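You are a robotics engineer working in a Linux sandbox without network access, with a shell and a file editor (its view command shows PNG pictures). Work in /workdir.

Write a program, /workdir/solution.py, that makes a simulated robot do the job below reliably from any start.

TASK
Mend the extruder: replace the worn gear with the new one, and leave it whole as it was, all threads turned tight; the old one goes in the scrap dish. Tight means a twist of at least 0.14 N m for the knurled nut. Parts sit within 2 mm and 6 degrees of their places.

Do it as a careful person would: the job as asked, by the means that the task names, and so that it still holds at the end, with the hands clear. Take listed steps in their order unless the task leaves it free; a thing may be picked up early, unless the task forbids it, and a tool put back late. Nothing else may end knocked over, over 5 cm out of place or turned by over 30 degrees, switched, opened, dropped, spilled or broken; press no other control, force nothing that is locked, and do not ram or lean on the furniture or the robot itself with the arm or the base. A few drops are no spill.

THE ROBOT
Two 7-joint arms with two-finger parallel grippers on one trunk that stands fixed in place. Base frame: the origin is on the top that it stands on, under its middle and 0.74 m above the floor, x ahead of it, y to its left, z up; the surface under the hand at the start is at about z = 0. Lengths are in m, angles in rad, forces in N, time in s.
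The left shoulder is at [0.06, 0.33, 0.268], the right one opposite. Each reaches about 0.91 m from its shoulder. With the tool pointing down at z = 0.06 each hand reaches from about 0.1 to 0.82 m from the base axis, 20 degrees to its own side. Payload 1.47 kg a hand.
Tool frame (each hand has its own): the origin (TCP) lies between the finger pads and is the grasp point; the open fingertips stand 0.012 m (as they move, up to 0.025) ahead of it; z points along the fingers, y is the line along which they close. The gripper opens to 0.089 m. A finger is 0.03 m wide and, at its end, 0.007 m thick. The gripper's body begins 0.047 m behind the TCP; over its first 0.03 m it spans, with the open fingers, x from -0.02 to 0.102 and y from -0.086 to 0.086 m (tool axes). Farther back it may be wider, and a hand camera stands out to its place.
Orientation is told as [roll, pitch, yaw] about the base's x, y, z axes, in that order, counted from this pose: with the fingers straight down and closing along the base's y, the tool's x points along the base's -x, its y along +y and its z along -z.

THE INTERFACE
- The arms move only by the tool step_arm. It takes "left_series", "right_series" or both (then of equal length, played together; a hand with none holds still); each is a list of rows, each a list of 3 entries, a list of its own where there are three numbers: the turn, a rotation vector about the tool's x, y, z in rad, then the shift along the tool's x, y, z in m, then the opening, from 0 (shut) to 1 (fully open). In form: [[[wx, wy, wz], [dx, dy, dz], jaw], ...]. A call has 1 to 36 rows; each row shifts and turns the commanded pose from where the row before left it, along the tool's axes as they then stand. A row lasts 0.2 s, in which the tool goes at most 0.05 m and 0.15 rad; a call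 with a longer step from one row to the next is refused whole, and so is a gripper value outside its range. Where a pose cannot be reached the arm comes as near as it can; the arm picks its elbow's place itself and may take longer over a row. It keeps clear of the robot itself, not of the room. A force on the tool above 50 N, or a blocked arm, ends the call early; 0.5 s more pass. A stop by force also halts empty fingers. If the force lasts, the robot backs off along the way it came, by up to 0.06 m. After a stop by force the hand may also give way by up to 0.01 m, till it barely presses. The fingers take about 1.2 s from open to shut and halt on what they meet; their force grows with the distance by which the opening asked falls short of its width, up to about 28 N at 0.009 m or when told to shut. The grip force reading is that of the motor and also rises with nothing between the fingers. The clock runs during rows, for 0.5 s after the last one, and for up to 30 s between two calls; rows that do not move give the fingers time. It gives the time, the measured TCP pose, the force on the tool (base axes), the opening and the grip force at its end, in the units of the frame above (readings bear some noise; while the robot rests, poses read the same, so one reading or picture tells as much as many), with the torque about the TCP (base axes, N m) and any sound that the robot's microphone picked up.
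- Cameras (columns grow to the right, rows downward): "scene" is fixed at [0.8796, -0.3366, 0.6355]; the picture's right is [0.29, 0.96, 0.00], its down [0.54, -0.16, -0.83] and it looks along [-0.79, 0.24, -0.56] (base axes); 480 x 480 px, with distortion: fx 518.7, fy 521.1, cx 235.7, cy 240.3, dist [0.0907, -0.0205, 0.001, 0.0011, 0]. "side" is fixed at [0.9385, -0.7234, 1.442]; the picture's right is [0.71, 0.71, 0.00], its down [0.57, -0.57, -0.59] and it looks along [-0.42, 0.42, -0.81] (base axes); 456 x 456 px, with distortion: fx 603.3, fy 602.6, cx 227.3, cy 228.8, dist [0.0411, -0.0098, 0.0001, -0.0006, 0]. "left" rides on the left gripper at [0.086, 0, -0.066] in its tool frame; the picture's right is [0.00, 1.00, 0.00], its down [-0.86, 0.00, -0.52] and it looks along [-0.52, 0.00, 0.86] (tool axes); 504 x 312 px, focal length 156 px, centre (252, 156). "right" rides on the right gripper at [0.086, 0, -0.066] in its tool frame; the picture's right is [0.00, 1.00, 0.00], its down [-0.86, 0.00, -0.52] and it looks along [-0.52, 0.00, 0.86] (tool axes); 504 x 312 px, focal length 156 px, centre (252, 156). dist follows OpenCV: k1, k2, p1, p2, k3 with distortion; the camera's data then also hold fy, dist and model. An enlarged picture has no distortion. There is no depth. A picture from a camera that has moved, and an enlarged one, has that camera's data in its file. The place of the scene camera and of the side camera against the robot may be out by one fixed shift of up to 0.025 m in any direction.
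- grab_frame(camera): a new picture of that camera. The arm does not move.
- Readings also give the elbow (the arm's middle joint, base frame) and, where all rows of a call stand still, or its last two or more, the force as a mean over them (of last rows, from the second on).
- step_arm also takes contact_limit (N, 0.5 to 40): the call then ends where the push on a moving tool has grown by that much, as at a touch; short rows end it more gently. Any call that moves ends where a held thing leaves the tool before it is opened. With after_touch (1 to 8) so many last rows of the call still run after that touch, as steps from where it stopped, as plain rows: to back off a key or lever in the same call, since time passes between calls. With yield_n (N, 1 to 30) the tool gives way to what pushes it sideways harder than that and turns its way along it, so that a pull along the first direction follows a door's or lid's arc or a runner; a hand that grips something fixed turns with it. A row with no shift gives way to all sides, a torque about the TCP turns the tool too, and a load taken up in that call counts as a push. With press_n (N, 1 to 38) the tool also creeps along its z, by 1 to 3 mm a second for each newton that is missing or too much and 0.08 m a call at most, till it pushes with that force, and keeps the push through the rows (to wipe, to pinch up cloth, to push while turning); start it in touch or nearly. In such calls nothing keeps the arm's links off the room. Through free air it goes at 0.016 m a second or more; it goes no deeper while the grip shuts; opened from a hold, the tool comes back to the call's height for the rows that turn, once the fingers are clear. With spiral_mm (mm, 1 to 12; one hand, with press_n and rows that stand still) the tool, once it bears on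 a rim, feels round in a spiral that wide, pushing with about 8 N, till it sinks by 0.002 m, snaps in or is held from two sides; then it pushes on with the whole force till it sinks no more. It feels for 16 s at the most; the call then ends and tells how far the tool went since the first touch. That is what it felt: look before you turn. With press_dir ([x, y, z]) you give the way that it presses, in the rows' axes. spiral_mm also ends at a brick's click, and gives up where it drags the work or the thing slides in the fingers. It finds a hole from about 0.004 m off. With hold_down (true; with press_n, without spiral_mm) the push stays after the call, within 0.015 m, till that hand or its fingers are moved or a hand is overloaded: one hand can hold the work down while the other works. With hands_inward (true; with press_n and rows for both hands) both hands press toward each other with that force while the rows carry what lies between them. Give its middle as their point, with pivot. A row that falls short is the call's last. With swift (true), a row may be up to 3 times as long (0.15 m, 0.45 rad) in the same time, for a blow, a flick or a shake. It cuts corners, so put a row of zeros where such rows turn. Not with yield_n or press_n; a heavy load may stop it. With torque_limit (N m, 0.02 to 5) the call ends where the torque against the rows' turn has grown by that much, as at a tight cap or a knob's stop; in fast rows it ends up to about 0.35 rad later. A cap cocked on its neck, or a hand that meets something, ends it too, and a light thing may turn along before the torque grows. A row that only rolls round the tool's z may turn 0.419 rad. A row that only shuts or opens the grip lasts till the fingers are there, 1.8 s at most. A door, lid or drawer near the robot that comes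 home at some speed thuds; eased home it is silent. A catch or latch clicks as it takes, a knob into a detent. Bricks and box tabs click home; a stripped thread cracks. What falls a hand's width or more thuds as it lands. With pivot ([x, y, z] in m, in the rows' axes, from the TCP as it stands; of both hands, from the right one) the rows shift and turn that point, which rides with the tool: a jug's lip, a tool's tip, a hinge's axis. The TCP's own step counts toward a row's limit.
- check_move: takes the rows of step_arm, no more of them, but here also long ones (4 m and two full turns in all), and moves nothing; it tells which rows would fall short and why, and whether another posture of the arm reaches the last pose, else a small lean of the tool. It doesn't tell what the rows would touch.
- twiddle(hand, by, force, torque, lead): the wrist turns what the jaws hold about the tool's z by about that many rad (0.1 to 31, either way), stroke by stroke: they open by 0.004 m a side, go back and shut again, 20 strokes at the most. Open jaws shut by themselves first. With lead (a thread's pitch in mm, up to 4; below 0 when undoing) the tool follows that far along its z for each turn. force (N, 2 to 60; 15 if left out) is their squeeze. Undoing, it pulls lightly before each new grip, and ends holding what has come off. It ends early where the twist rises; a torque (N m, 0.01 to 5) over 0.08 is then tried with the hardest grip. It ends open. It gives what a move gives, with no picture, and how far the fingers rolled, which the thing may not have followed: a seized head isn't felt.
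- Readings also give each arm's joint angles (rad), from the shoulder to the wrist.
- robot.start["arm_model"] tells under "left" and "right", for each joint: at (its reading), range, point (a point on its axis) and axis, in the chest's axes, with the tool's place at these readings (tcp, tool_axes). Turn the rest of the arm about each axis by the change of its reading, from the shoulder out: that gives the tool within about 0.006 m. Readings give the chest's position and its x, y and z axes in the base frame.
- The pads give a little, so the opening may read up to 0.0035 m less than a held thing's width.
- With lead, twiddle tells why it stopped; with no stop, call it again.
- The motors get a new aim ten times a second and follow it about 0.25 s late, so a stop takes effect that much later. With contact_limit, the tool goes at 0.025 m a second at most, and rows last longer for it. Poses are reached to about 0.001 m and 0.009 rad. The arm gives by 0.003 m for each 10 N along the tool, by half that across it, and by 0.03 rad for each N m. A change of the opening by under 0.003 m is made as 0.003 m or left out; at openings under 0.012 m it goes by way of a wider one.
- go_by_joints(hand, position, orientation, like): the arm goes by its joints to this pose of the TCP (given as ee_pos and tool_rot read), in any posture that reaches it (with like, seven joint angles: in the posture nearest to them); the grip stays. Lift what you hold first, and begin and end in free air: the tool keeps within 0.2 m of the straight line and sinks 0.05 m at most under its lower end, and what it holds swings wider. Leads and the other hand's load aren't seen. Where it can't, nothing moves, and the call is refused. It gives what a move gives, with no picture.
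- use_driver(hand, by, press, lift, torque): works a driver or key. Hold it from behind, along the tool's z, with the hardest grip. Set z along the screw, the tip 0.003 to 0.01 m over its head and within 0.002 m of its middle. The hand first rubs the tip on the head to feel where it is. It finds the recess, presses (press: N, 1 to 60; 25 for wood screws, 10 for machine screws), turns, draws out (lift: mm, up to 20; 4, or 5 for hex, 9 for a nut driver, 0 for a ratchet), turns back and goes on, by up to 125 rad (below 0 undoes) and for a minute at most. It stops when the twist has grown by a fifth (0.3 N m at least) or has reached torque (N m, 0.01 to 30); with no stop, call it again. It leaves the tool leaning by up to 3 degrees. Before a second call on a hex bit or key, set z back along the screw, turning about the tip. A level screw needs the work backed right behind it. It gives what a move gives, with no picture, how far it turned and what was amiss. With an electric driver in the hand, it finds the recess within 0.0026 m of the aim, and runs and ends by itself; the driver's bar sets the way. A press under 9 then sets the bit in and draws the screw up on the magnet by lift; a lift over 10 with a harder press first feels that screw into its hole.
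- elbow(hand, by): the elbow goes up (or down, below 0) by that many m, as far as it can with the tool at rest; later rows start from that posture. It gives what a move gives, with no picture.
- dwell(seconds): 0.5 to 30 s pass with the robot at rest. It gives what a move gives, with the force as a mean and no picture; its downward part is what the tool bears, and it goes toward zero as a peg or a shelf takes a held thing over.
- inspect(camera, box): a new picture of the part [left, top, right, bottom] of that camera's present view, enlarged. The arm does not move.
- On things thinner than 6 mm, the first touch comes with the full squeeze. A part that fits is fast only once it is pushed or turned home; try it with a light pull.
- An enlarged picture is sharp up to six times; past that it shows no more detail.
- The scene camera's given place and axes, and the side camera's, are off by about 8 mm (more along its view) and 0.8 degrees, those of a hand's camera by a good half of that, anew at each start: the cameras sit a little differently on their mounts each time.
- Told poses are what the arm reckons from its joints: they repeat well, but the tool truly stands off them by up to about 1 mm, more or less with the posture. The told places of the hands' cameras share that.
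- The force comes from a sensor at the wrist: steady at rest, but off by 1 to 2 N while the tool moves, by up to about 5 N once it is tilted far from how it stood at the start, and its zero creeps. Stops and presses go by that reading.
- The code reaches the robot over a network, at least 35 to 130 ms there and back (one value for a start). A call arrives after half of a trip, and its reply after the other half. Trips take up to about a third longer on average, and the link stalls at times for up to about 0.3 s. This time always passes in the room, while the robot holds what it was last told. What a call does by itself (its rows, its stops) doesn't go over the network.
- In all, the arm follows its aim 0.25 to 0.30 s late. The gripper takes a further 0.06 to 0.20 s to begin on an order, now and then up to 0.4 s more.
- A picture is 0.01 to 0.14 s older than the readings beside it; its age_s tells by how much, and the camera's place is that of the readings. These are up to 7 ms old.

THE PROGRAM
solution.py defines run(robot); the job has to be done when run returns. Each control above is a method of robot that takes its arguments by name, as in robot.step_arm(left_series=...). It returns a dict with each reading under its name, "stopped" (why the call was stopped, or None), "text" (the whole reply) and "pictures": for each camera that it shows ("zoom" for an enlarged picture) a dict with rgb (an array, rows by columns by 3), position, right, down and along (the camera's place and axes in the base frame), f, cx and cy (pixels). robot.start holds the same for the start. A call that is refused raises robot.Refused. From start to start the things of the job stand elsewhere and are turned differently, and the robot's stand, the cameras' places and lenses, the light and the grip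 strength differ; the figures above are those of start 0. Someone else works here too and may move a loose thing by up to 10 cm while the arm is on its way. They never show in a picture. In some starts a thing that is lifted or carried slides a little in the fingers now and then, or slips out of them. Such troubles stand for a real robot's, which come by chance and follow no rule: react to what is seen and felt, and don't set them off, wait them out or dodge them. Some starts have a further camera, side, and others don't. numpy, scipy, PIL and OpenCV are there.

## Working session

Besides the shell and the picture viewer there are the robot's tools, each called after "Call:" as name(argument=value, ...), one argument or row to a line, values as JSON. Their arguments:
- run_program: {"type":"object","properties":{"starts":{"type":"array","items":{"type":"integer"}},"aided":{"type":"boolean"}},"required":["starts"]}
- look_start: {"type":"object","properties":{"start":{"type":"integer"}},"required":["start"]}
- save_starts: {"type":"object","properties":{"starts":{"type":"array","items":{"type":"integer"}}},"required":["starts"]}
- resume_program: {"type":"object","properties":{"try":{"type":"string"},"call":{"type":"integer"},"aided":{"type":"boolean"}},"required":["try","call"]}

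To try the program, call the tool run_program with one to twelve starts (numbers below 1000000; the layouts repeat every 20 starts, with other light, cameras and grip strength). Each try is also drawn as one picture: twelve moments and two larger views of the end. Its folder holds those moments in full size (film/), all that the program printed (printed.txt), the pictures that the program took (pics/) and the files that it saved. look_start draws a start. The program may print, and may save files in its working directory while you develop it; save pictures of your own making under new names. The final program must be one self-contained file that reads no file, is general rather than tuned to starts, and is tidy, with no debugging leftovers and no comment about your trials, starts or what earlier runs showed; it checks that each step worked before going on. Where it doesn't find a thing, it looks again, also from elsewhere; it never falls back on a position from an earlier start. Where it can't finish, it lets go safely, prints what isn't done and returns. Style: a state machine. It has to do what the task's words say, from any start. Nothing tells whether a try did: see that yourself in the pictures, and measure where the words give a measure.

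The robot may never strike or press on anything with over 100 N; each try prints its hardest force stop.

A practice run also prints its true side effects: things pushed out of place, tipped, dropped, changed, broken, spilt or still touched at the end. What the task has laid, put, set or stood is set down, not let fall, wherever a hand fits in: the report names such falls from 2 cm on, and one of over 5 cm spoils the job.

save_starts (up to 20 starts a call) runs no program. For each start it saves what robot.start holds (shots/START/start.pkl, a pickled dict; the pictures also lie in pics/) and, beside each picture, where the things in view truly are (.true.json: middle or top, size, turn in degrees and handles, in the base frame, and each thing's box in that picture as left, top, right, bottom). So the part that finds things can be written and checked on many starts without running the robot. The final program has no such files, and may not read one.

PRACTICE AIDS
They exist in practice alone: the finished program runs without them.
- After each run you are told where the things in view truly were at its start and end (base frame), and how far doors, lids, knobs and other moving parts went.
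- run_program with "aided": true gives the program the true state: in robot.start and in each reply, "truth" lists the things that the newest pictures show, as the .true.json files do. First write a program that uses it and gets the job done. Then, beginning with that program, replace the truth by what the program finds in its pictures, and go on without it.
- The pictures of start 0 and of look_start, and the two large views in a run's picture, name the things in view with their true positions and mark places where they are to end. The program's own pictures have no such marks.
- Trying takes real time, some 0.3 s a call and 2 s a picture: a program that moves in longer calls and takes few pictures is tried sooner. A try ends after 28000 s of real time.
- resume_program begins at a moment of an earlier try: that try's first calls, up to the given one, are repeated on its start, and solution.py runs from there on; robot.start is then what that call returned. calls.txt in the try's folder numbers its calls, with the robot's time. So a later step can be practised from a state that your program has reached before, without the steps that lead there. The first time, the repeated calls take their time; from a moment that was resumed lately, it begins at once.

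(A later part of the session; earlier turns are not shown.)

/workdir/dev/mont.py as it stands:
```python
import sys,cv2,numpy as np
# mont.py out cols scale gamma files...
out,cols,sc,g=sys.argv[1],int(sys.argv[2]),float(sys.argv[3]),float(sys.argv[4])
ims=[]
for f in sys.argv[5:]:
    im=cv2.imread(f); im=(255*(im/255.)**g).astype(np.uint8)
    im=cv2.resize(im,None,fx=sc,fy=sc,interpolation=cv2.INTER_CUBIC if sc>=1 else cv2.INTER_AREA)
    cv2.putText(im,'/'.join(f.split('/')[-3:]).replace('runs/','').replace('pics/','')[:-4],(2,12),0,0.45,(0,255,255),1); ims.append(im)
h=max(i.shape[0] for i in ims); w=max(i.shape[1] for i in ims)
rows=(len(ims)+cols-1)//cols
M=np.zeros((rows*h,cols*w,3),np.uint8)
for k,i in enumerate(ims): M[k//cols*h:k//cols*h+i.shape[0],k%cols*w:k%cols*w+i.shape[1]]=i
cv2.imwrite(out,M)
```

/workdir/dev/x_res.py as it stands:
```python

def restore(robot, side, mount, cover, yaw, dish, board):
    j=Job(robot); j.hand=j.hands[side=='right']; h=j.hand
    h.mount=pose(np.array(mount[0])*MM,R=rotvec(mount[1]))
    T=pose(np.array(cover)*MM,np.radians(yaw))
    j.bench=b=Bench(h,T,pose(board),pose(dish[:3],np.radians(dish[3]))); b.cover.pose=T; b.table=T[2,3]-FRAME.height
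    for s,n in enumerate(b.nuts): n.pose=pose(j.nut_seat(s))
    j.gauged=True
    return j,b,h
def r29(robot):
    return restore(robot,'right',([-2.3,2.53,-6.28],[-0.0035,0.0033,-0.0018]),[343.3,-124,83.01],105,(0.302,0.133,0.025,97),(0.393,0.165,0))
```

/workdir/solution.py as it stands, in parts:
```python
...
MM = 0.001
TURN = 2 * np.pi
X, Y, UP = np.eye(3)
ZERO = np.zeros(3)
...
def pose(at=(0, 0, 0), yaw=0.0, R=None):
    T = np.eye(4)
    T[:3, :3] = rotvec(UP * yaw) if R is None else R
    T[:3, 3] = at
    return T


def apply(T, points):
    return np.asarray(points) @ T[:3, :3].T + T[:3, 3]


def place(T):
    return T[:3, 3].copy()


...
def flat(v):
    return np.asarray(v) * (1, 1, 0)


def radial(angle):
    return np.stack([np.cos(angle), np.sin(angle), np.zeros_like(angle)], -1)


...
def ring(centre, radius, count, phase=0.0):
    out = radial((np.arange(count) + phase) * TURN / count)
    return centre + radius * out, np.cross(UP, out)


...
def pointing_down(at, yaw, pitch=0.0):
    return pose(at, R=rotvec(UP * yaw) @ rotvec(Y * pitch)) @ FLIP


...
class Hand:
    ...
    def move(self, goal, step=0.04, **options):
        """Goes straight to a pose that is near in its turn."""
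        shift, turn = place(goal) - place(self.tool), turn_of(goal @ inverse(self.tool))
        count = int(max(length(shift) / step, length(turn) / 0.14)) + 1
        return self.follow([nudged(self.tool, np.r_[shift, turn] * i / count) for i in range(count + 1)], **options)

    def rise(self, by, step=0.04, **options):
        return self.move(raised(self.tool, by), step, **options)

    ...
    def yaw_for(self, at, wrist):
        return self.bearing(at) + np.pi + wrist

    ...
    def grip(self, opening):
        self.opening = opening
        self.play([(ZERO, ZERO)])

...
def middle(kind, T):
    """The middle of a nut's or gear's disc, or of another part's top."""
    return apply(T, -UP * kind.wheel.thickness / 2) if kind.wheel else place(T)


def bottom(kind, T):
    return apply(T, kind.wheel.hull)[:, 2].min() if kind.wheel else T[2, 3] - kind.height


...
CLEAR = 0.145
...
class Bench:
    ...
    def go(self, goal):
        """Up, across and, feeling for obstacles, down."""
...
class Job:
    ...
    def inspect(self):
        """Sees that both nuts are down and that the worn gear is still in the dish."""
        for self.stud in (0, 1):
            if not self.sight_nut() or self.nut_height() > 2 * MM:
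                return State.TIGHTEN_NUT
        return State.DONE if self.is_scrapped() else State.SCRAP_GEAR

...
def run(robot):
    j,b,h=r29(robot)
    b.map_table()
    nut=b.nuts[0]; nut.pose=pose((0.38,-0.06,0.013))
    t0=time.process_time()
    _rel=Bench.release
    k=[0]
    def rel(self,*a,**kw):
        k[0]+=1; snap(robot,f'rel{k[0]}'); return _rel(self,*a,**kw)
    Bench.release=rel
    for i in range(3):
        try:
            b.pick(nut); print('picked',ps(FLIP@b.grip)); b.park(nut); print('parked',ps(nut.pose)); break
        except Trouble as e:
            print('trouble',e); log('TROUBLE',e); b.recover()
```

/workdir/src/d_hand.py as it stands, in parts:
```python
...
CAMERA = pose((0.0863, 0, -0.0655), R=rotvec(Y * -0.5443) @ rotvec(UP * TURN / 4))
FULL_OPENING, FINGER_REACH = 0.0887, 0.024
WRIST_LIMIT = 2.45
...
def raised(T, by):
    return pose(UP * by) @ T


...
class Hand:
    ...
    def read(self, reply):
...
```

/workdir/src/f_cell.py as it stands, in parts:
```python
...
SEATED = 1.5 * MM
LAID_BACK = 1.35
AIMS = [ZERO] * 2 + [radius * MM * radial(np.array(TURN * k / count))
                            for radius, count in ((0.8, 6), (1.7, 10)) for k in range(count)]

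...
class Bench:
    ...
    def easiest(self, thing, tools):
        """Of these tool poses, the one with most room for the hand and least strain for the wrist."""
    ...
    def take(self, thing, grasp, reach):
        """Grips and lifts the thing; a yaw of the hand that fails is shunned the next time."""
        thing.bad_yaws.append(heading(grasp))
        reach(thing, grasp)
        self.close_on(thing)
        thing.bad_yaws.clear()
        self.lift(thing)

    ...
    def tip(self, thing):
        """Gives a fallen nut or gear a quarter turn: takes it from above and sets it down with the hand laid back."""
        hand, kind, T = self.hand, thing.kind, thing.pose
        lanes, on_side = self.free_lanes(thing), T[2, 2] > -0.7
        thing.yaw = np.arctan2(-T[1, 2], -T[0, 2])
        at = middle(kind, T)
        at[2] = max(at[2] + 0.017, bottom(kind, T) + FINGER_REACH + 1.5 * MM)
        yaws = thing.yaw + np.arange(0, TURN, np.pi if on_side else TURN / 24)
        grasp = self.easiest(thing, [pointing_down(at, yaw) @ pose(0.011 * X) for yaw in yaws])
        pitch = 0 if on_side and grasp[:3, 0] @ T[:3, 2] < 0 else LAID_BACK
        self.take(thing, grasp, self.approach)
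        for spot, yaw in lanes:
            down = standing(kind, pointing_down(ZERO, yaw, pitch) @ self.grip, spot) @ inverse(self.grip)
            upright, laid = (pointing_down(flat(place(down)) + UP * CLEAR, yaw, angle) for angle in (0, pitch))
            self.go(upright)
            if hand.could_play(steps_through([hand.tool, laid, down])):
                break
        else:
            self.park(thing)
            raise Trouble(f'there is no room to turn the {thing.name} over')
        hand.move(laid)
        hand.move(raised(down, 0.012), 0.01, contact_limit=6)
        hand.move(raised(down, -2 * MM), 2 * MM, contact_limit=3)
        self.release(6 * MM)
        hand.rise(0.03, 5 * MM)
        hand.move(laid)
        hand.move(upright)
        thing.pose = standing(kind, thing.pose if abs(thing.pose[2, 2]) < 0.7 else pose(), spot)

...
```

```bash
cd /workdir && cut -c1-200 runs/031_start29/log.txt | head -120; ls runs/031_start29
```

```text
  240.9      . l [378.9 549.4 299.5] y1.15 wr-2.30 q3 -0.79 ex-0.02 F [-0.1  0.5 -0.2] Tz 0.01 w 0.0887  
  240.9      . r [415.3   9.8 145.1] y-0.66 wr1.76 q3 -0.18 ex0.13 F [-0.4 -0.5 -0.2] Tz 0.01 w 0.042  
  246.8      . r [ 343.8 -123.4  240.2] y2.17 wr-1.61 q3 -0.04 ex0.01 F [-0.3 -0.3  0.1] Tz 0.01 w 0.042  
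  250.0      . r [ 343.5 -123.9  239.8] y-2.51 wr-0.13 q3 -0.30 ex0.03 F [-0.6 -0.3  0.2] Tz 0.02 w 0.042  
  253.2      . r [ 344.2 -123.4  240.7] y-0.91 wr1.36 q3 -0.55 ex0.06 F [-0.3 -0.5  0.4] Tz 0.02 w 0.042  
  256.8      . r [380.2 -60.  145.1] y-2.79 wr-0.37 q3 -0.37 ex0.09 F [-0.4 -0.6  0. ] Tz 0.02 w 0.042  
  256.8    detect NUT v6 q0.26 [371.21 -74.72  12.96] yaw 0.4 tilt [ 1.7 -3. ]
  256.8    accept nut v6 False q0.26 [371.21 -74.72  12.96] yaw 0.4 tilt [ 1.7 -3. ]
  256.8   HUNT nut [ 0.38  -0.06   0.013]
  258.5      . r [379.6 -60.3 199.4] y-2.44 wr-0.05 q3 -0.36 ex0.08 F [-0.4 -0.4 -0.3] Tz 0.01 w 0.042  
  258.5    detect NUT v8 q0.31 [401.53  -3.75  -5.99] yaw 171.6 tilt [0.3 0.2]
  258.5    accept nut v8 False q0.31 [401.53  -3.75  -5.99] yaw 171.6 tilt [0.3 0.2]
  258.5   STUDY [0.402  0.     0.0103]
  263.3      . r [402.5   0.1 144.5] y1.91 wr-1.95 q3 -0.39 ex0.11 F [-0.3 -0.7  0. ] Tz 0.02 w 0.042  
  267.1      . r [401.6   0.1 143.9] y-2.37 wr0.03 q3 -0.20 ex0.12 F [-0.4 -0.3  0. ] Tz 0.02 w 0.042  
  270.8      . r [401.6   0.2 143.8] y-0.37 wr2.00 q3 -0.04 ex0.12 F [-0.2 -0.4 -0.1] Tz 0.02 w 0.042  
  270.8    accept nut v10 True q0.66 [397.35  -1.35  10.78] yaw 33.4 tilt [-48.  -31.3]
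  270.8   STUDY [0.4015 0.0014 0.0108]
  273.3      . r [401.9   1.5 145. ] y-0.37 wr2.01 q3 -0.04 ex0.12 F [-0.3 -0.5 -0.2] Tz 0.01 w 0.042  
  277.1      . r [402.4   1.8 145. ] y-2.37 wr0.02 q3 -0.22 ex0.12 F [-0.5 -0.4  0. ] Tz 0.02 w 0.042  
  280.9      . r [402.6   0.9 144.8] y1.91 wr-1.97 q3 -0.30 ex0.12 F [-0.2 -0.6 -0.1] Tz 0.02 w 0.042  
  280.9    accept nut v13 True q0.65 [397.36  -1.22  10.84] yaw 33.1 tilt [-48.2 -31. ]
  280.9   TIP [397.36  -1.22  10.84] yaw 33.1 tilt [-48.2 -31. ]
  280.9    lanes 60 [(array([ 0.48  , -0.275 , -0.0007]), np.float64(4.87180409655419)), (array([ 0.48  , -0.29  , -0.0007]), np.float64(4.8365443599325495))]
  283.6      . r [402.5   1.1 144.8] y1.91 wr-1.96 q3 -0.30 ex0.12 F [-0.2 -0.6 -0.1] Tz 0.02 w 0.034  
  286.8      . r [411.4   7.4 145.5] y-2.57 wr-0.15 q3 -0.22 ex0.12 F [-0.4 -0.6 -0.1] Tz 0.02 w 0.034  
  291.2      . r [410.1   6.3  51.7] y-2.57 wr-0.10 q3 -0.23 ex0.15 F [-0.5 -0.5 -0.2] Tz 0.02 w 0.034  
  292.9      . r [411.4   8.   27.9] y-2.57 wr-0.09 q3 -0.21 ex0.16 F [-0.3 -0.4  0. ] Tz 0.02 w 0.034  
  294.1      . r [411.    8.1  28. ] y-2.57 wr-0.10 q3 -0.21 ex0.16 F [-0.6 -0.6 -0.1] Tz 0.02 w 0.0213  
  296.1      . r [410.7   7.8  48.5] y-2.57 wr-0.11 q3 -0.22 ex0.15 F [-0.3 -0.5 -0.5] Tz 0.02 w 0.0213  
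  296.1    grip nut v15 True q0.69 [ 15.96   0.22 -18.23] yaw -179.8 tilt [57.3  0.2] | at [397.17  -1.08  30.52]
  297.6      . r [410.1   7.4 144.2] y-2.57 wr-0.17 q3 -0.24 ex0.12 F [-0.4 -0.5 -0.5] Tz 0.02 w 0.0213  
  300.1      . r [ 479.  -263.7  143.6] y-1.41 wr1.56 q3 -0.43 ex0.10 F [-0.4 -0.1 -0.7] Tz 0.01 w 0.0213  
  301.1      . r [ 477.8 -264.8  145.2] y-1.41 wr1.57 q3 -0.44 ex0.10 F [-0.5 -0.4 -0.3] Tz 0.01 w 0.0213  
  306.1      . r [ 477.9 -264.3   40.6] y-1.41 wr1.71 q3 -0.46 ex0.16 F [-0.5 -0.6 -0.5] Tz 0.02 w 0.0213  
  308.4      . r [ 478.2 -264.4   28.1] y-1.41 wr1.73 q3 -0.44 ex0.17 F [-0.2 -0.6  0.3] Tz 0.02 w 0.0213 stopped in row 7 (right hand): FORCE 
  309.5      . r [ 478.2 -264.5   28.1] y-1.41 wr1.75 q3 -0.43 ex0.17 F [-0.4 -0.4 -0.2] Tz 0.02 w 0.0285  
  311.6      . r [ 477.7 -264.3   58.1] y-1.41 wr1.68 q3 -0.47 ex0.15 F [-0.2 -0.6 -0.4] Tz 0.01 w 0.0285  
  312.8      . r [ 478.6 -264.1  145.8] y-1.40 wr1.55 q3 -0.48 ex0.10 F [ 0.  -0.7 -0.2] Tz 0.02 w 0.0285  
  313.7      . r [ 477.9 -264.1  144.5] y-1.42 wr1.55 q3 -0.48 ex0.10 F [-0.3 -0.6 -0.3] Tz 0.02 w 0.0285  
  313.7   TIPPED [ 480.8  -279.94   10.43] yaw 99.0 tilt [  9.2 -56.6]
  313.7   STUDY [ 0.48   -0.275   0.0104]
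  314.9      . r [ 480.3 -275.3  144.3] y-1.01 wr1.98 q3 -0.49 ex0.10 F [-0.5 -0.4 -0.1] Tz 0.03 w 0.0285  
  318.7      . r [ 479.7 -274.9  144.5] y-3.01 wr-0.02 q3 -0.40 ex0.10 F [-0.6 -0.5 -0.7] Tz 0.01 w 0.0285  
  322.5      . r [ 480.1 -274.7  145.2] y1.27 wr-2.01 q3 -0.31 ex0.10 F [-0.2 -0.6 -0.1] Tz 0.02 w 0.0285  
  322.5    accept nut v17 True q0.67 [ 480.99 -280.02   10.75] yaw -84.6 tilt [  8.6 -56.6]
  322.5   TIP [ 480.99 -280.02   10.75] yaw -84.6 tilt [  8.6 -56.6]
  322.5    lanes 60 [(array([ 0.48  , -0.275 , -0.0007]), np.float64(4.87180409655419)), (array([ 0.48  , -0.29  , -0.0007]), np.float64(4.8365443599325495))]
  325.4      . r [ 480.1 -274.8  145.2] y1.28 wr-2.01 q3 -0.31 ex0.10 F [-0.2 -0.6 -0.2] Tz 0.02 w 0.0345  
  326.8      . r [ 482.1 -285.9  145. ] y1.72 wr-1.54 q3 -0.33 ex0.10 F [-0.3 -0.5 -0.2] Tz 0.02 w 0.0345  
  331.2      . r [ 481.4 -286.1   52.4] y1.72 wr-1.45 q3 -0.30 ex0.16 F [-0.3 -0.3  0. ] Tz 0.02 w 0.0345  
  332.8      . r [ 482.3 -285.9   28.4] y1.72 wr-1.41 q3 -0.28 ex0.18 F [-0.4 -0.4 -0.1] Tz 0.02 w 0.0345  
  334.3      . r [ 482.2 -285.9   28.4] y1.72 wr-1.41 q3 -0.28 ex0.18 F [-0.5 -0.5 -0.1] Tz 0.02 w 0.0213  
  336.3      . r [ 482.3 -285.9   48.2] y1.72 wr-1.44 q3 -0.30 ex0.16 F [-0.5 -0.6 -0.5] Tz 0.01 w 0.0213  
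  336.3    grip nut v19 True q0.82 [  6.31   0.13 -19.06] yaw 178.9 tilt [-57.3  -0.2] | at [ 481.36 -280.27   29.53]
  337.7      . r [ 482.3 -286.   145.3] y1.72 wr-1.53 q3 -0.32 ex0.10 F [-0.1 -0.2 -0.2] Tz 0.02 w 0.0213  
  343.1      . r [ 482.7 -290.3  144.7] y-1.40 wr1.63 q3 -0.33 ex0.10 F [ 0.  -0.2 -0.4] Tz 0.02 w 0.0213  
  346.0      . r [ 482.  -291.1  144.6] y-1.41 wr2.70 q3 -0.45 ex0.26 F [-0.2 -0.2 -0.8] Tz -0.01 w 0.0213  
  350.9      . r [ 482.8 -290.3   36.3] y-1.41 wr2.86 q3 -0.38 ex0.31 F [-0.5 -0.3 -0.4] Tz -0.05 w 0.0213  
  352.1      . r [ 482.9 -290.3   35.3] y-1.41 wr2.86 q3 -0.38 ex0.31 F [-0.4 -0.3 -0.2] Tz -0.04 w 0.0213 stopped in row 3 (right hand): FORCE 
  353.8      . r [ 482.9 -290.4   35.2] y-1.41 wr2.86 q3 -0.38 ex0.31 F [-0.4 -0.3 -0.3] Tz -0.05 w 0.0285  
  355.8      . r [ 482.  -290.2   65.4] y-1.41 wr2.82 q3 -0.39 ex0.30 F [-0.3 -0.3 -0.4] Tz -0.03 w 0.0285  
  357.0      . r [ 482.8 -291.1  145.3] y-1.41 wr2.69 q3 -0.41 ex0.26 F [-0.2 -0.1 -0.2] Tz -0.01 w 0.0285  
  359.7      . r [ 483.1 -291.3  145.4] y-1.41 wr1.63 q3 -0.39 ex0.10 F [-0.1 -0.3 -0.1] Tz 0.02 w 0.0285  
  359.7   TIPPED [ 480.   -275.     12.31] yaw -0.0 tilt [0. 0.]
  360.7      . r [ 479.2 -274.8  144.9] y-1.57 wr1.42 q3 -0.36 ex0.10 F [-0.2 -0.4 -0.1] Tz 0.02 w 0.0285  
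  360.7    detect NUT v20 q0.29 [ 481.02 -287.82   14.33] yaw -0.1 tilt [ 1.6 -2.4]
  360.7    accept nut v20 False q0.29 [ 481.02 -287.82   14.33] yaw -0.1 tilt [ 1.6 -2.4]
  360.7   HUNT nut [ 0.48   -0.275   0.0123]
  364.0      . r [ 480.7 -274.5  199.2] y-3.01 wr-0.03 q3 -0.27 ex0.08 F [-0.4 -0.6 -0.2] Tz 0.02 w 0.0285  
  364.0    detect NUT v22 q0.39 [ 483.2  -294.01   13.75] yaw 4.7 tilt [-4.4 -4.2]
  364.0    accept nut v22 False q0.39 [ 483.2  -294.01   13.75] yaw 4.7 tilt [-4.4 -4.2]
  364.0   STUDY [ 0.484  -0.293   0.0103]
  368.8      . r [ 484.9 -293.8  144.1] y1.23 wr-2.01 q3 -0.19 ex0.10 F [-0.2 -0.6  0. ] Tz 0.02 w 0.0285  
  372.5      . r [ 484.1 -291.4  143.9] y-3.05 wr-0.01 q3 -0.20 ex0.10 F [-0.5 -0.5  0. ] Tz 0.01 w 0.0285  
  376.3      . r [ 483.9 -293.5  145.3] y-1.05 wr2.00 q3 -0.22 ex0.10 F [-0.3 -0.5 -0.1] Tz 0.02 w 0.0285  
  376.3    accept nut v24 True q0.68 [ 483.05 -296.59   10.58] yaw -81.0 tilt [ 12.5 -55.9]
  376.3   STUDY [ 0.482  -0.2917  0.0106]
  378.8      . r [ 483.3 -291.1  144.2] y-1.05 wr1.98 q3 -0.21 ex0.10 F [-0.4 -0.7 -0.3] Tz 0.01 w 0.0285  
  382.6      . r [ 481.8 -292.1  144.8] y-3.05 wr0.00 q3 -0.16 ex0.10 F [-0.4 -0.7  0. ] Tz 0.01 w 0.0285  
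  386.4      . r [ 481.7 -292.3  144.3] y1.23 wr-2.00 q3 -0.10 ex0.10 F [-0.4 -0.6  0. ] Tz 0.01 w 0.0285  
  386.4    accept nut v27 True q0.66 [ 482.87 -296.49   10.6 ] yaw -83.6 tilt [ 12.1 -56. ]
  386.4   TIP [ 482.87 -296.49   10.6 ] yaw -83.6 tilt [ 12.1 -56. ]
  386.4    lanes 60 [(array([ 0.48  , -0.275 , -0.0007]), np.float64(4.87180409655419)), (array([ 0.48  , -0.29  , -0.0007]), np.float64(4.8365443599325495))]
  389.1      . r [ 481.7 -292.5  144.3] y1.24 wr-2.00 q3 -0.10 ex0.10 F [-0.5 -0.6  0. ] Tz 0.02 w 0.0345  
  390.6      . r [ 484.6 -301.6  145.5] y1.78 wr-1.44 q3 -0.12 ex0.10 F [-0.5 -0.7 -0.1] Tz 0.01 w 0.0345  
  394.9      . r [ 483.5 -303.    52.8] y1.78 wr-1.40 q3 -0.11 ex0.16 F [-0.3 -0.6  0. ] Tz 0.02 w 0.0345  
  396.8      . r [ 484.5 -302.9   27.4] y1.78 wr-1.38 q3 -0.11 ex0.18 F [-0.4 -0.7 -0.1] Tz 0.02 w 0.0345  
  398.2      . r [ 484.2 -302.9   27.3] y1.78 wr-1.38 q3 -0.11 ex0.18 F [-0.6 -0.7  0. ] Tz 0.02 w 0.0215  
  400.3      . r [ 483.7 -302.6   47.4] y1.78 wr-1.40 q3 -0.11 ex0.16 F [-0.2 -0.5 -0.4] Tz 0.01 w 0.0215  
  400.3    grip nut v29 True q0.82 [  7.1    0.14 -17.73] yaw 177.5 tilt [-57.3  -0.4] | at [ 481.85 -296.09   30.2 ]
  401.7      . r [ 483.  -302.5  144.5] y1.78 wr-1.43 q3 -0.12 ex0.10 F [-0.7 -0.6 -0.6] Tz 0.01 w 0.0213  
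  407.1      . r [ 482.8 -289.3  144.6] y-1.41 wr1.62 q3 -0.14 ex0.10 F [-0.2 -0.8 -0.3] Tz 0.01 w 0.0213  
  409.9      . r [ 481.8 -289.   145.1] y-1.41 wr2.68 q3 -0.29 ex0.25 F [-0.2 -0.2 -0.7] Tz -0.01 w 0.0213  
  414.9      . r [ 481.8 -289.8   35.7] y-1.41 wr2.83 q3 -0.26 ex0.30 F [ 0.  -0.1 -0.5] Tz 0.01 w 0.0213  
  416.0      . r [ 481.6 -290.3   35.2] y-1.41 wr2.83 q3 -0.26 ex0.30 F [-0.7 -0.2  0.2] Tz -0.07 w 0.0213 stopped in row 2 (right hand): FORCE 
  417.2      . r [ 481.6 -290.3   35.3] y-1.41 wr2.83 q3 -0.26 ex0.30 F [-0.5 -0.2 -0.3] Tz -0.05 w 0.0285  
  419.2      . r [ 481.5 -290.2   65. ] y-1.41 wr2.79 q3 -0.26 ex0.29 F [-0.4 -0.1 -0.3] Tz -0.04 w 0.0285  
  420.5      . r [ 482.5 -289.2  145.6] y-1.41 wr2.67 q3 -0.27 ex0.25 F [-0.4 -0.1  0. ] Tz -0.05 w 0.0285  
  423.1      . r [ 482.3 -289.6  145.1] y-1.41 wr1.63 q3 -0.17 ex0.10 F [-0.1 -0.5 -0.2] Tz 0.02 w 0.0285  
  423.1   TIPPED [ 480.   -275.     12.31] yaw -0.0 tilt [0. 0.]
  424.3      . r [ 480.4 -274.2  144.9] y-1.57 wr1.44 q3 -0.15 ex0.10 F [-0.3 -0.6  0. ] Tz 0.02 w 0.0285  
  424.3    detect NUT v30 q0.66 [ 483.86 -278.63   11.36] yaw 9.4 tilt [0.4 0.2]
  424.3    accept nut v30 True q0.66 [ 483.86 -278.63   11.36] yaw 9.4 tilt [0.4 0.2]
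  425.8      . r [ 480.5 -274.6  144.9] y-1.57 wr1.44 q3 -0.15 ex0.10 F [-0.3 -0.5  0. ] Tz 0.01 w 0.0345  
  426.6      . r [ 484.2 -279.2  145. ] y-1.58 wr1.43 q3 -0.15 ex0.10 F [-0.4 -0.5  0. ] Tz 0.02 w 0.0345  
  431.1      . r [ 483.2 -277.9   50.4] y-1.58 wr1.46 q3 -0.14 ex0.16 F [-0.3 -0.4 -0.1] Tz 0.02 w 0.0345  
  432.7      . r [ 483.9 -279.2   26.5] y-1.58 wr1.50 q3 -0.18 ex0.18 F [-0.3 -0.4 -0.2] Tz 0.02 w 0.0345  
  432.7    accept nut v31 True q0.98 [ 483.6  -277.93   12.24] yaw 9.4 tilt [-0.1  0.1]
  433.8      . r [ 484.4 -277.1   27.6] y-1.57 wr1.51 q3 -0.17 ex0.18 F [-0.2 -0.6  0. ] Tz 0.02 w 0.0345  
  435.2      . r [ 484.4 -277.    27.5] y-1.57 wr1.51 q3 -0.17 ex0.18 F [-0.2 -0.5  0. ] Tz 0.02 w 0.022  
  437.3      . r [ 483.9 -277.    47.5] y-1.57 wr1.49 q3 -0.18 ex0.17 F [-0.3 -0.5 -0.5] Tz 0.01 w 0.022  
  437.3    grip nut v32 True q0.91 [  0.95  -0.01 -15.43] yaw 99.5 tilt [-0.1 -1. ] | at [ 483.41 -278.     32.32]
  437.3    spot nut [ 0.445  -0.235  -0.0007]
  438.7      . r [ 483.3 -277.   144.3] y-1.58 wr1.44 q3 -0.18 ex0.10 F [-0.6 -0.2 -0.8] Tz 0.01 w 0.022  
  440.1      . r [ 446.3 -233.8  145.8] y-2.10 wr0.81 q3 -0.10 ex0.08 F [-0.6 -0.3 -0.2] Tz 0.02 w 0.022  
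  444.1      . r [ 444.7 -235.1   62.2] y-2.10 wr0.83 q3 -0.10 ex0.13 F [-0.3 -0.2 -0.2] Tz 0.02 w 0.022  
  444.1    grip nut v33 True q0.91 [  0.93   0.01 -15.42] yaw 99.5 tilt [-0.  -0.9] | at [ 444.11 -235.71   47.27]
  447.6      . r [ 446.2 -234.2   27.2] y-2.10 wr0.85 q3 -0.09 ex0.16 F [-0.5 -0.3  0.2] Tz 0.02 w 0.022 stopped in row 14 (right hand): FORCE 
  449.0      . r [ 446.  -234.2   27.2] y-2.10 wr0.85 q3 -0.09 ex0.16 F [-0.2 -0.4 -0.2] Tz 0.03 w 0.034  
calls.txt
film
film.png
log.txt
pics
printed.txt
rel1.png
rel2.png
rel3.png
rel4.png
room5.png
solution.py
v
```

View /workdir/runs/031_start29/film.png

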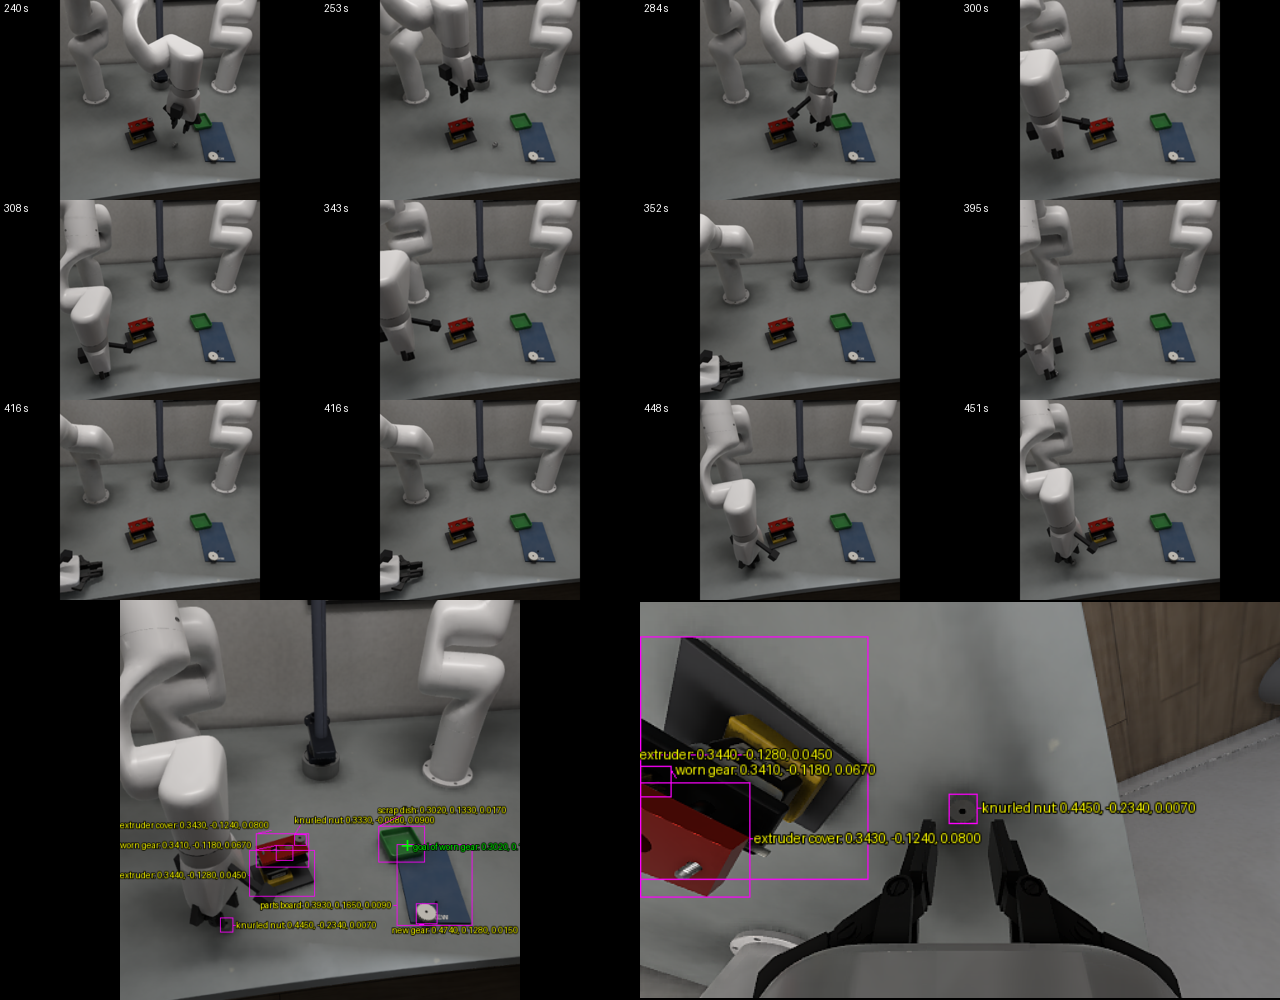

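```bash
cd /workdir && cp dev/x_a.py dev/x_flip.py && cat > dev/x_a.py <<'EOF'

def snap(robot,name):
    cv2.imwrite(f'{name}.png',robot.inspect(camera='scene',box=[0,200,280,480])['pictures']['zoom']['rgb'][:,:,::-1])
def run(robot):
    j,b,h=r29(robot)
    h.grip(0.022)
    p=np.array([0.48,-0.21,CLEAR])
    yaw=h.yaw_for(p,1.5); b.go(pointing_down(p,yaw))
    for pitch in (0.9,1.0,1.1,1.2,1.27,1.35):
        h.move(pointing_down(flat(p)+UP*0.06,yaw,pitch))
        h.move(pointing_down(flat(p)+UP*0.04,yaw,pitch),0.01,contact_limit=3)
        h.move(pointing_down(flat(p)+UP*0.012,yaw,pitch),0.002,contact_limit=3)
        print(pitch,place(h.tool).round(4),h.stopped and h.stopped[:60],h.joints.round(2),h.torque)
        snap(robot,f's{pitch}')
        h.rise(0.03)
    h.move(pointing_down(p,yaw))
    for pitch in (-0.3,-0.45,-0.6,-0.75):
        h.move(pointing_down(flat(p)+UP*0.06,yaw,pitch))
        h.move(pointing_down(flat(p)+UP*0.04,yaw,pitch),0.01,contact_limit=3)
        h.move(pointing_down(flat(p)+UP*0.012,yaw,pitch),0.002,contact_limit=3)
        print(pitch,place(h.tool).round(4),h.stopped and h.stopped[:60],h.joints.round(2),h.torque)
        snap(robot,f's{pitch}')
        h.rise(0.03)
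EOF
cat src/[a-g]_*.py dev/log.py dev/x_res.py dev/x_a.py > solution.py
```

```text
(no output)
```

Call:
resume_program(
  try="028_start29",
  call=158,
)

```text
start 29: the program ran to its end; ended at 306 s after 55 calls; force stops 0; side effects: none; picture: runs/032_start29/film.png
truly, at the start (base frame, m): extruder middle [0.345, -0.126, 0.045], turned 106.0 degrees; new gear middle [0.474, 0.128, 0.015], turned -137.0 degrees; extruder cover middle [0.344, -0.122, 0.08], turned 106.0 degrees; knurled nut middle [0.354, -0.158, 0.09], turned 106.0 degrees; knurled nut middle [0.333, -0.087, 0.09], turned 106.0 degrees; worn gear middle [0.342, -0.116, 0.067], turned 106.0 degrees; scrap dish top [0.302, 0.133, 0.01], turned 97.0 degrees; parts board middle [0.393, 0.165, 0.009], turned 83.0 degrees; scrap dish middle [0.302, 0.133, 0.017], turned -83.0 degrees
truly, at the end (base frame, m): extruder middle [0.344, -0.128, 0.045], turned 105.0 degrees; new gear middle [0.474, 0.128, 0.015], turned -137.0 degrees; extruder cover middle [0.343, -0.124, 0.08], turned 105.0 degrees; knurled nut middle [0.402, 0.003, 0.011], turned -57.0 degrees; knurled nut middle [0.333, -0.088, 0.09], turned 105.0 degrees; worn gear middle [0.341, -0.118, 0.067], turned 105.0 degrees; scrap dish top [0.302, 0.133, 0.01], turned 97.0 degrees; orange t-shirt middle [0.385, 0.566, 0.026], its own corners (two of the hem, then the upper outer ends) [[0.474, 0.519, 0.002], [0.357, 0.637, 0.002], [0.338, 0.615, 0.016], [0.408, 0.492, 0.001]], the middle of its top edge [0.277, 0.63, 0.008], 20% lying open; parts board middle [0.393, 0.165, 0.009], turned 83.0 degrees; scrap dish middle [0.302, 0.133, 0.017], turned -83.0 degrees
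0.9 [ 0.4794 -0.2104  0.0267] stopped in row 9 (right hand): the force on the tool changed [ 0.27  0.55 -0.39  2.13  1.13  1.27 -2.7 ] [ 0.05 -0.03 -0.02]
1.0 [ 0.4802 -0.2094  0.0255] stopped in row 10 (right hand): the force on the tool change [ 0.2   0.61 -0.36  2.09  1.16  1.36 -2.74] [ 0.07 -0.03 -0.04]
1.1 [ 0.48   -0.2103  0.0243] stopped in row 10 (right hand): the force on the tool change [ 0.13  0.67 -0.32  2.04  1.17  1.45 -2.77] [ 0.06 -0.03 -0.03]
1.2 [ 0.48   -0.21    0.0223] stopped in row 11 (right hand): the force on the tool change [ 0.06  0.74 -0.28  1.99  1.18  1.54 -2.8 ] [ 0.06  0.   -0.02]
1.27 [ 0.4802 -0.21    0.0276] stopped in row 9 (right hand): the force on the tool changed [ 0.01  0.76 -0.25  1.97  1.18  1.59 -2.81] [ 0.06 -0.01 -0.02]
1.35 [ 0.4793 -0.2102  0.0358] stopped in row 4 (right hand): the force on the tool changed [-0.04  0.79 -0.22  1.95  1.18  1.66 -2.81] [ 0.02 -0.01 -0.05]
-0.3 [ 0.4795 -0.2097  0.0282] stopped in row 8 (right hand): the force on the tool changed [ 0.64  0.31 -0.26  2.32 -0.38  0.61 -1.07] [ 0.07 -0.02  0.04]
-0.45 [ 0.4801 -0.2097  0.0288] stopped in row 7 (right hand): the force on the tool changed [ 0.71  0.35 -0.27  2.27 -0.53  0.72 -0.89] [ 0.07 -0.03  0.05]
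-0.6 [ 0.48   -0.2093  0.0289] stopped in row 8 (right hand): the force on the tool changed [ 0.77  0.41 -0.27  2.21 -0.64  0.84 -0.76] [ 0.05 -0.02  0.04]
-0.75 [ 0.4797 -0.21    0.0284] stopped in row 8 (right hand): the force on the tool changed [ 0.82  0.48 -0.26  2.14 -0.71  0.97 -0.66] [ 0.06 -0.03  0.05]
```

```bash
cd /workdir && python3 dev/mont.py dev/m.png 3 0.8 0.7 runs/032_start29/s0.9.png runs/032_start29/s1.2.png runs/032_start29/s1.35.png runs/032_start29/s-0.3.png runs/032_start29/s-0.6.png runs/032_start29/s-0.75.png
```

```text
(no output)
```

View /workdir/dev/m.png

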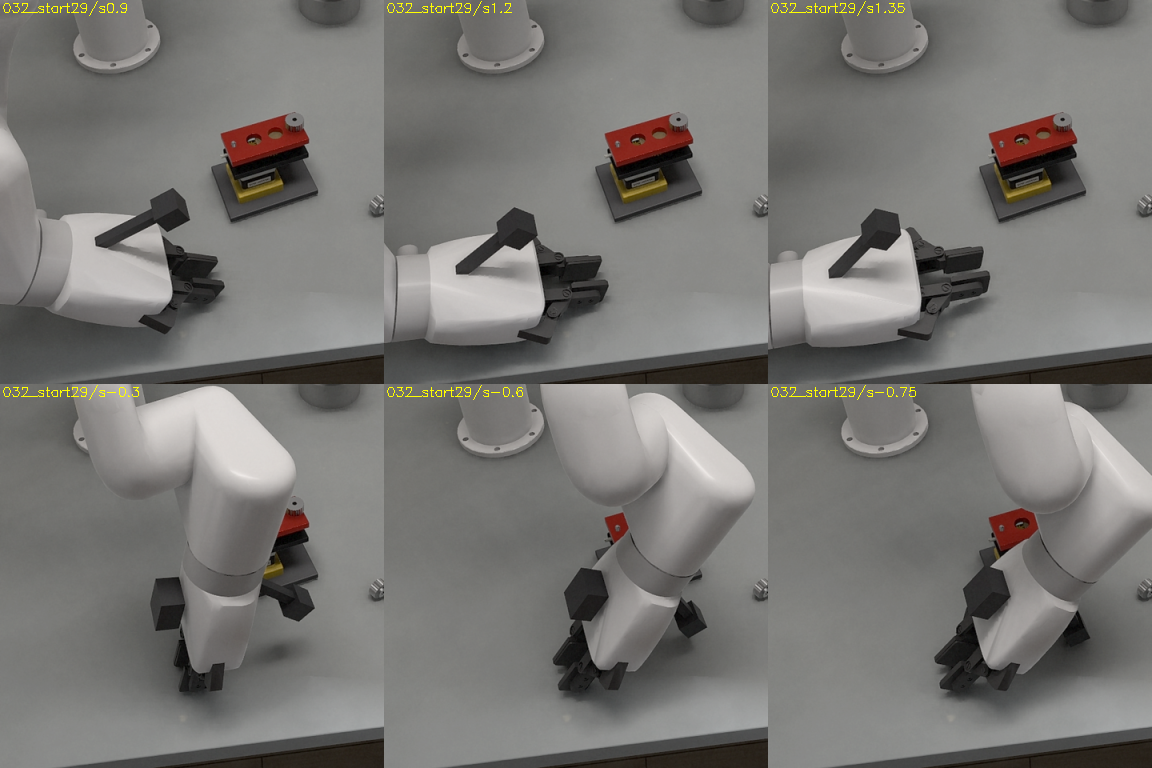

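```bash
cd /workdir && python3 - <<'EOF'
import re
p='src/f_cell.py'; s=open(p).read()
s=s.replace("""LAID_BACK = 1.35
AIMS = [ZERO] * 2 + [radius * MM * radial(np.array(TURN * k / count))
                            for radius, count in ((0.8, 6), (1.7, 10)) for k in range(count)]""","""LEANED_IN, LAID_BACK = -0.2, 1.2
AIMS = [ZERO, ZERO, *ring(0, 0.8 * MM, 6)[0], *ring(0, 1.7 * MM, 10)[0]]""")
old=s[s.index("        at = middle(kind, T)\n"):s.index("        self.take(thing, grasp, self.approach)")]
new="""        yaws = thing.yaw + np.arange(0, TURN, np.pi if on_side else TURN / 24)
        in_fingers = np.array([-7 if on_side else -5, 0, 18]) * MM
        grasp = self.easiest(thing, [pointing_down(middle(kind, T), yaw, LEANED_IN) @ pose(-in_fingers)
                                     for yaw in yaws])
        grasp = raised(grasp, max(0, bottom(kind, T) + MM - apply(grasp, FINGER_CORNER)[2]))
        pitch = LEANED_IN if on_side and grasp[:3, 0] @ T[:3, 2] < 0 else LAID_BACK
"""
s=s.replace(old,new)
open(p,'w').write(s)
p='src/d_hand.py'; s=open(p).read()
s=s.replace("FULL_OPENING, FINGER_REACH = 0.0887, 0.024","FULL_OPENING, FINGER_CORNER = 0.0887, np.array([0.015, 0, 0.0245])")
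open(p,'w').write(s)
EOF
grep -n "FINGER_REACH" src/*.py; cp dev/x_flip.py dev/x_a.py; sed -i 's/nut.pose=pose((0.38,-0.06,0.013))/nut.pose=pose((0.38,-0.2,0.013))/' dev/x_a.py; cat src/[a-g]_*.py dev/log.py dev/x_res.py dev/x_a.py > solution.py
```

```text
(no output)
```

Call:
resume_program(
  try="028_start29",
  call=105,
)

```text
start 29: the program ran to its end; ended at 411 s after 132 calls; force stops 0; side effects: none; picture: runs/033_start29/film.png
truly, at the start (base frame, m): extruder middle [0.345, -0.126, 0.045], turned 106.0 degrees; new gear middle [0.474, 0.128, 0.015], turned -137.0 degrees; extruder cover middle [0.344, -0.122, 0.08], turned 106.0 degrees; knurled nut middle [0.354, -0.158, 0.09], turned 106.0 degrees; knurled nut middle [0.333, -0.087, 0.09], turned 106.0 degrees; worn gear middle [0.342, -0.116, 0.067], turned 106.0 degrees; scrap dish top [0.302, 0.133, 0.01], turned 97.0 degrees; parts board middle [0.393, 0.165, 0.009], turned 83.0 degrees; scrap dish middle [0.302, 0.133, 0.017], turned -83.0 degrees
truly, at the end (base frame, m): extruder middle [0.344, -0.128, 0.045], turned 105.0 degrees; new gear middle [0.474, 0.128, 0.015], turned -137.0 degrees; extruder cover middle [0.343, -0.124, 0.08], turned 105.0 degrees; knurled nut middle [0.365, 0.026, 0.007], turned 125.0 degrees; knurled nut middle [0.333, -0.088, 0.09], turned 105.0 degrees; worn gear middle [0.341, -0.118, 0.067], turned 105.0 degrees; scrap dish top [0.302, 0.133, 0.01], turned 97.0 degrees; scrap dish middle [0.302, 0.133, 0.017], turned -83.0 degrees; parts board middle [0.393, 0.165, 0.009], turned 83.0 degrees; orange t-shirt middle [0.385, 0.566, 0.026], its own corners (two of the hem, then the upper outer ends) [[0.474, 0.519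, 0.002], [0.357, 0.637, 0.002], [0.338, 0.615, 0.016], [0.408, 0.492, 0.001]], the middle of its top edge [0.277, 0.63, 0.008], 20% lying open
trouble stopped in row 3 (right hand): the held thing left the tool; the commanded pose is now the measured one
picked [  0.29   0.09 -15.34] yaw 49.7 tilt [ 0.1 -0.1]
parked [365.36  24.68  11.93] yaw 5.4 tilt [ 0.1 -0.1]
```

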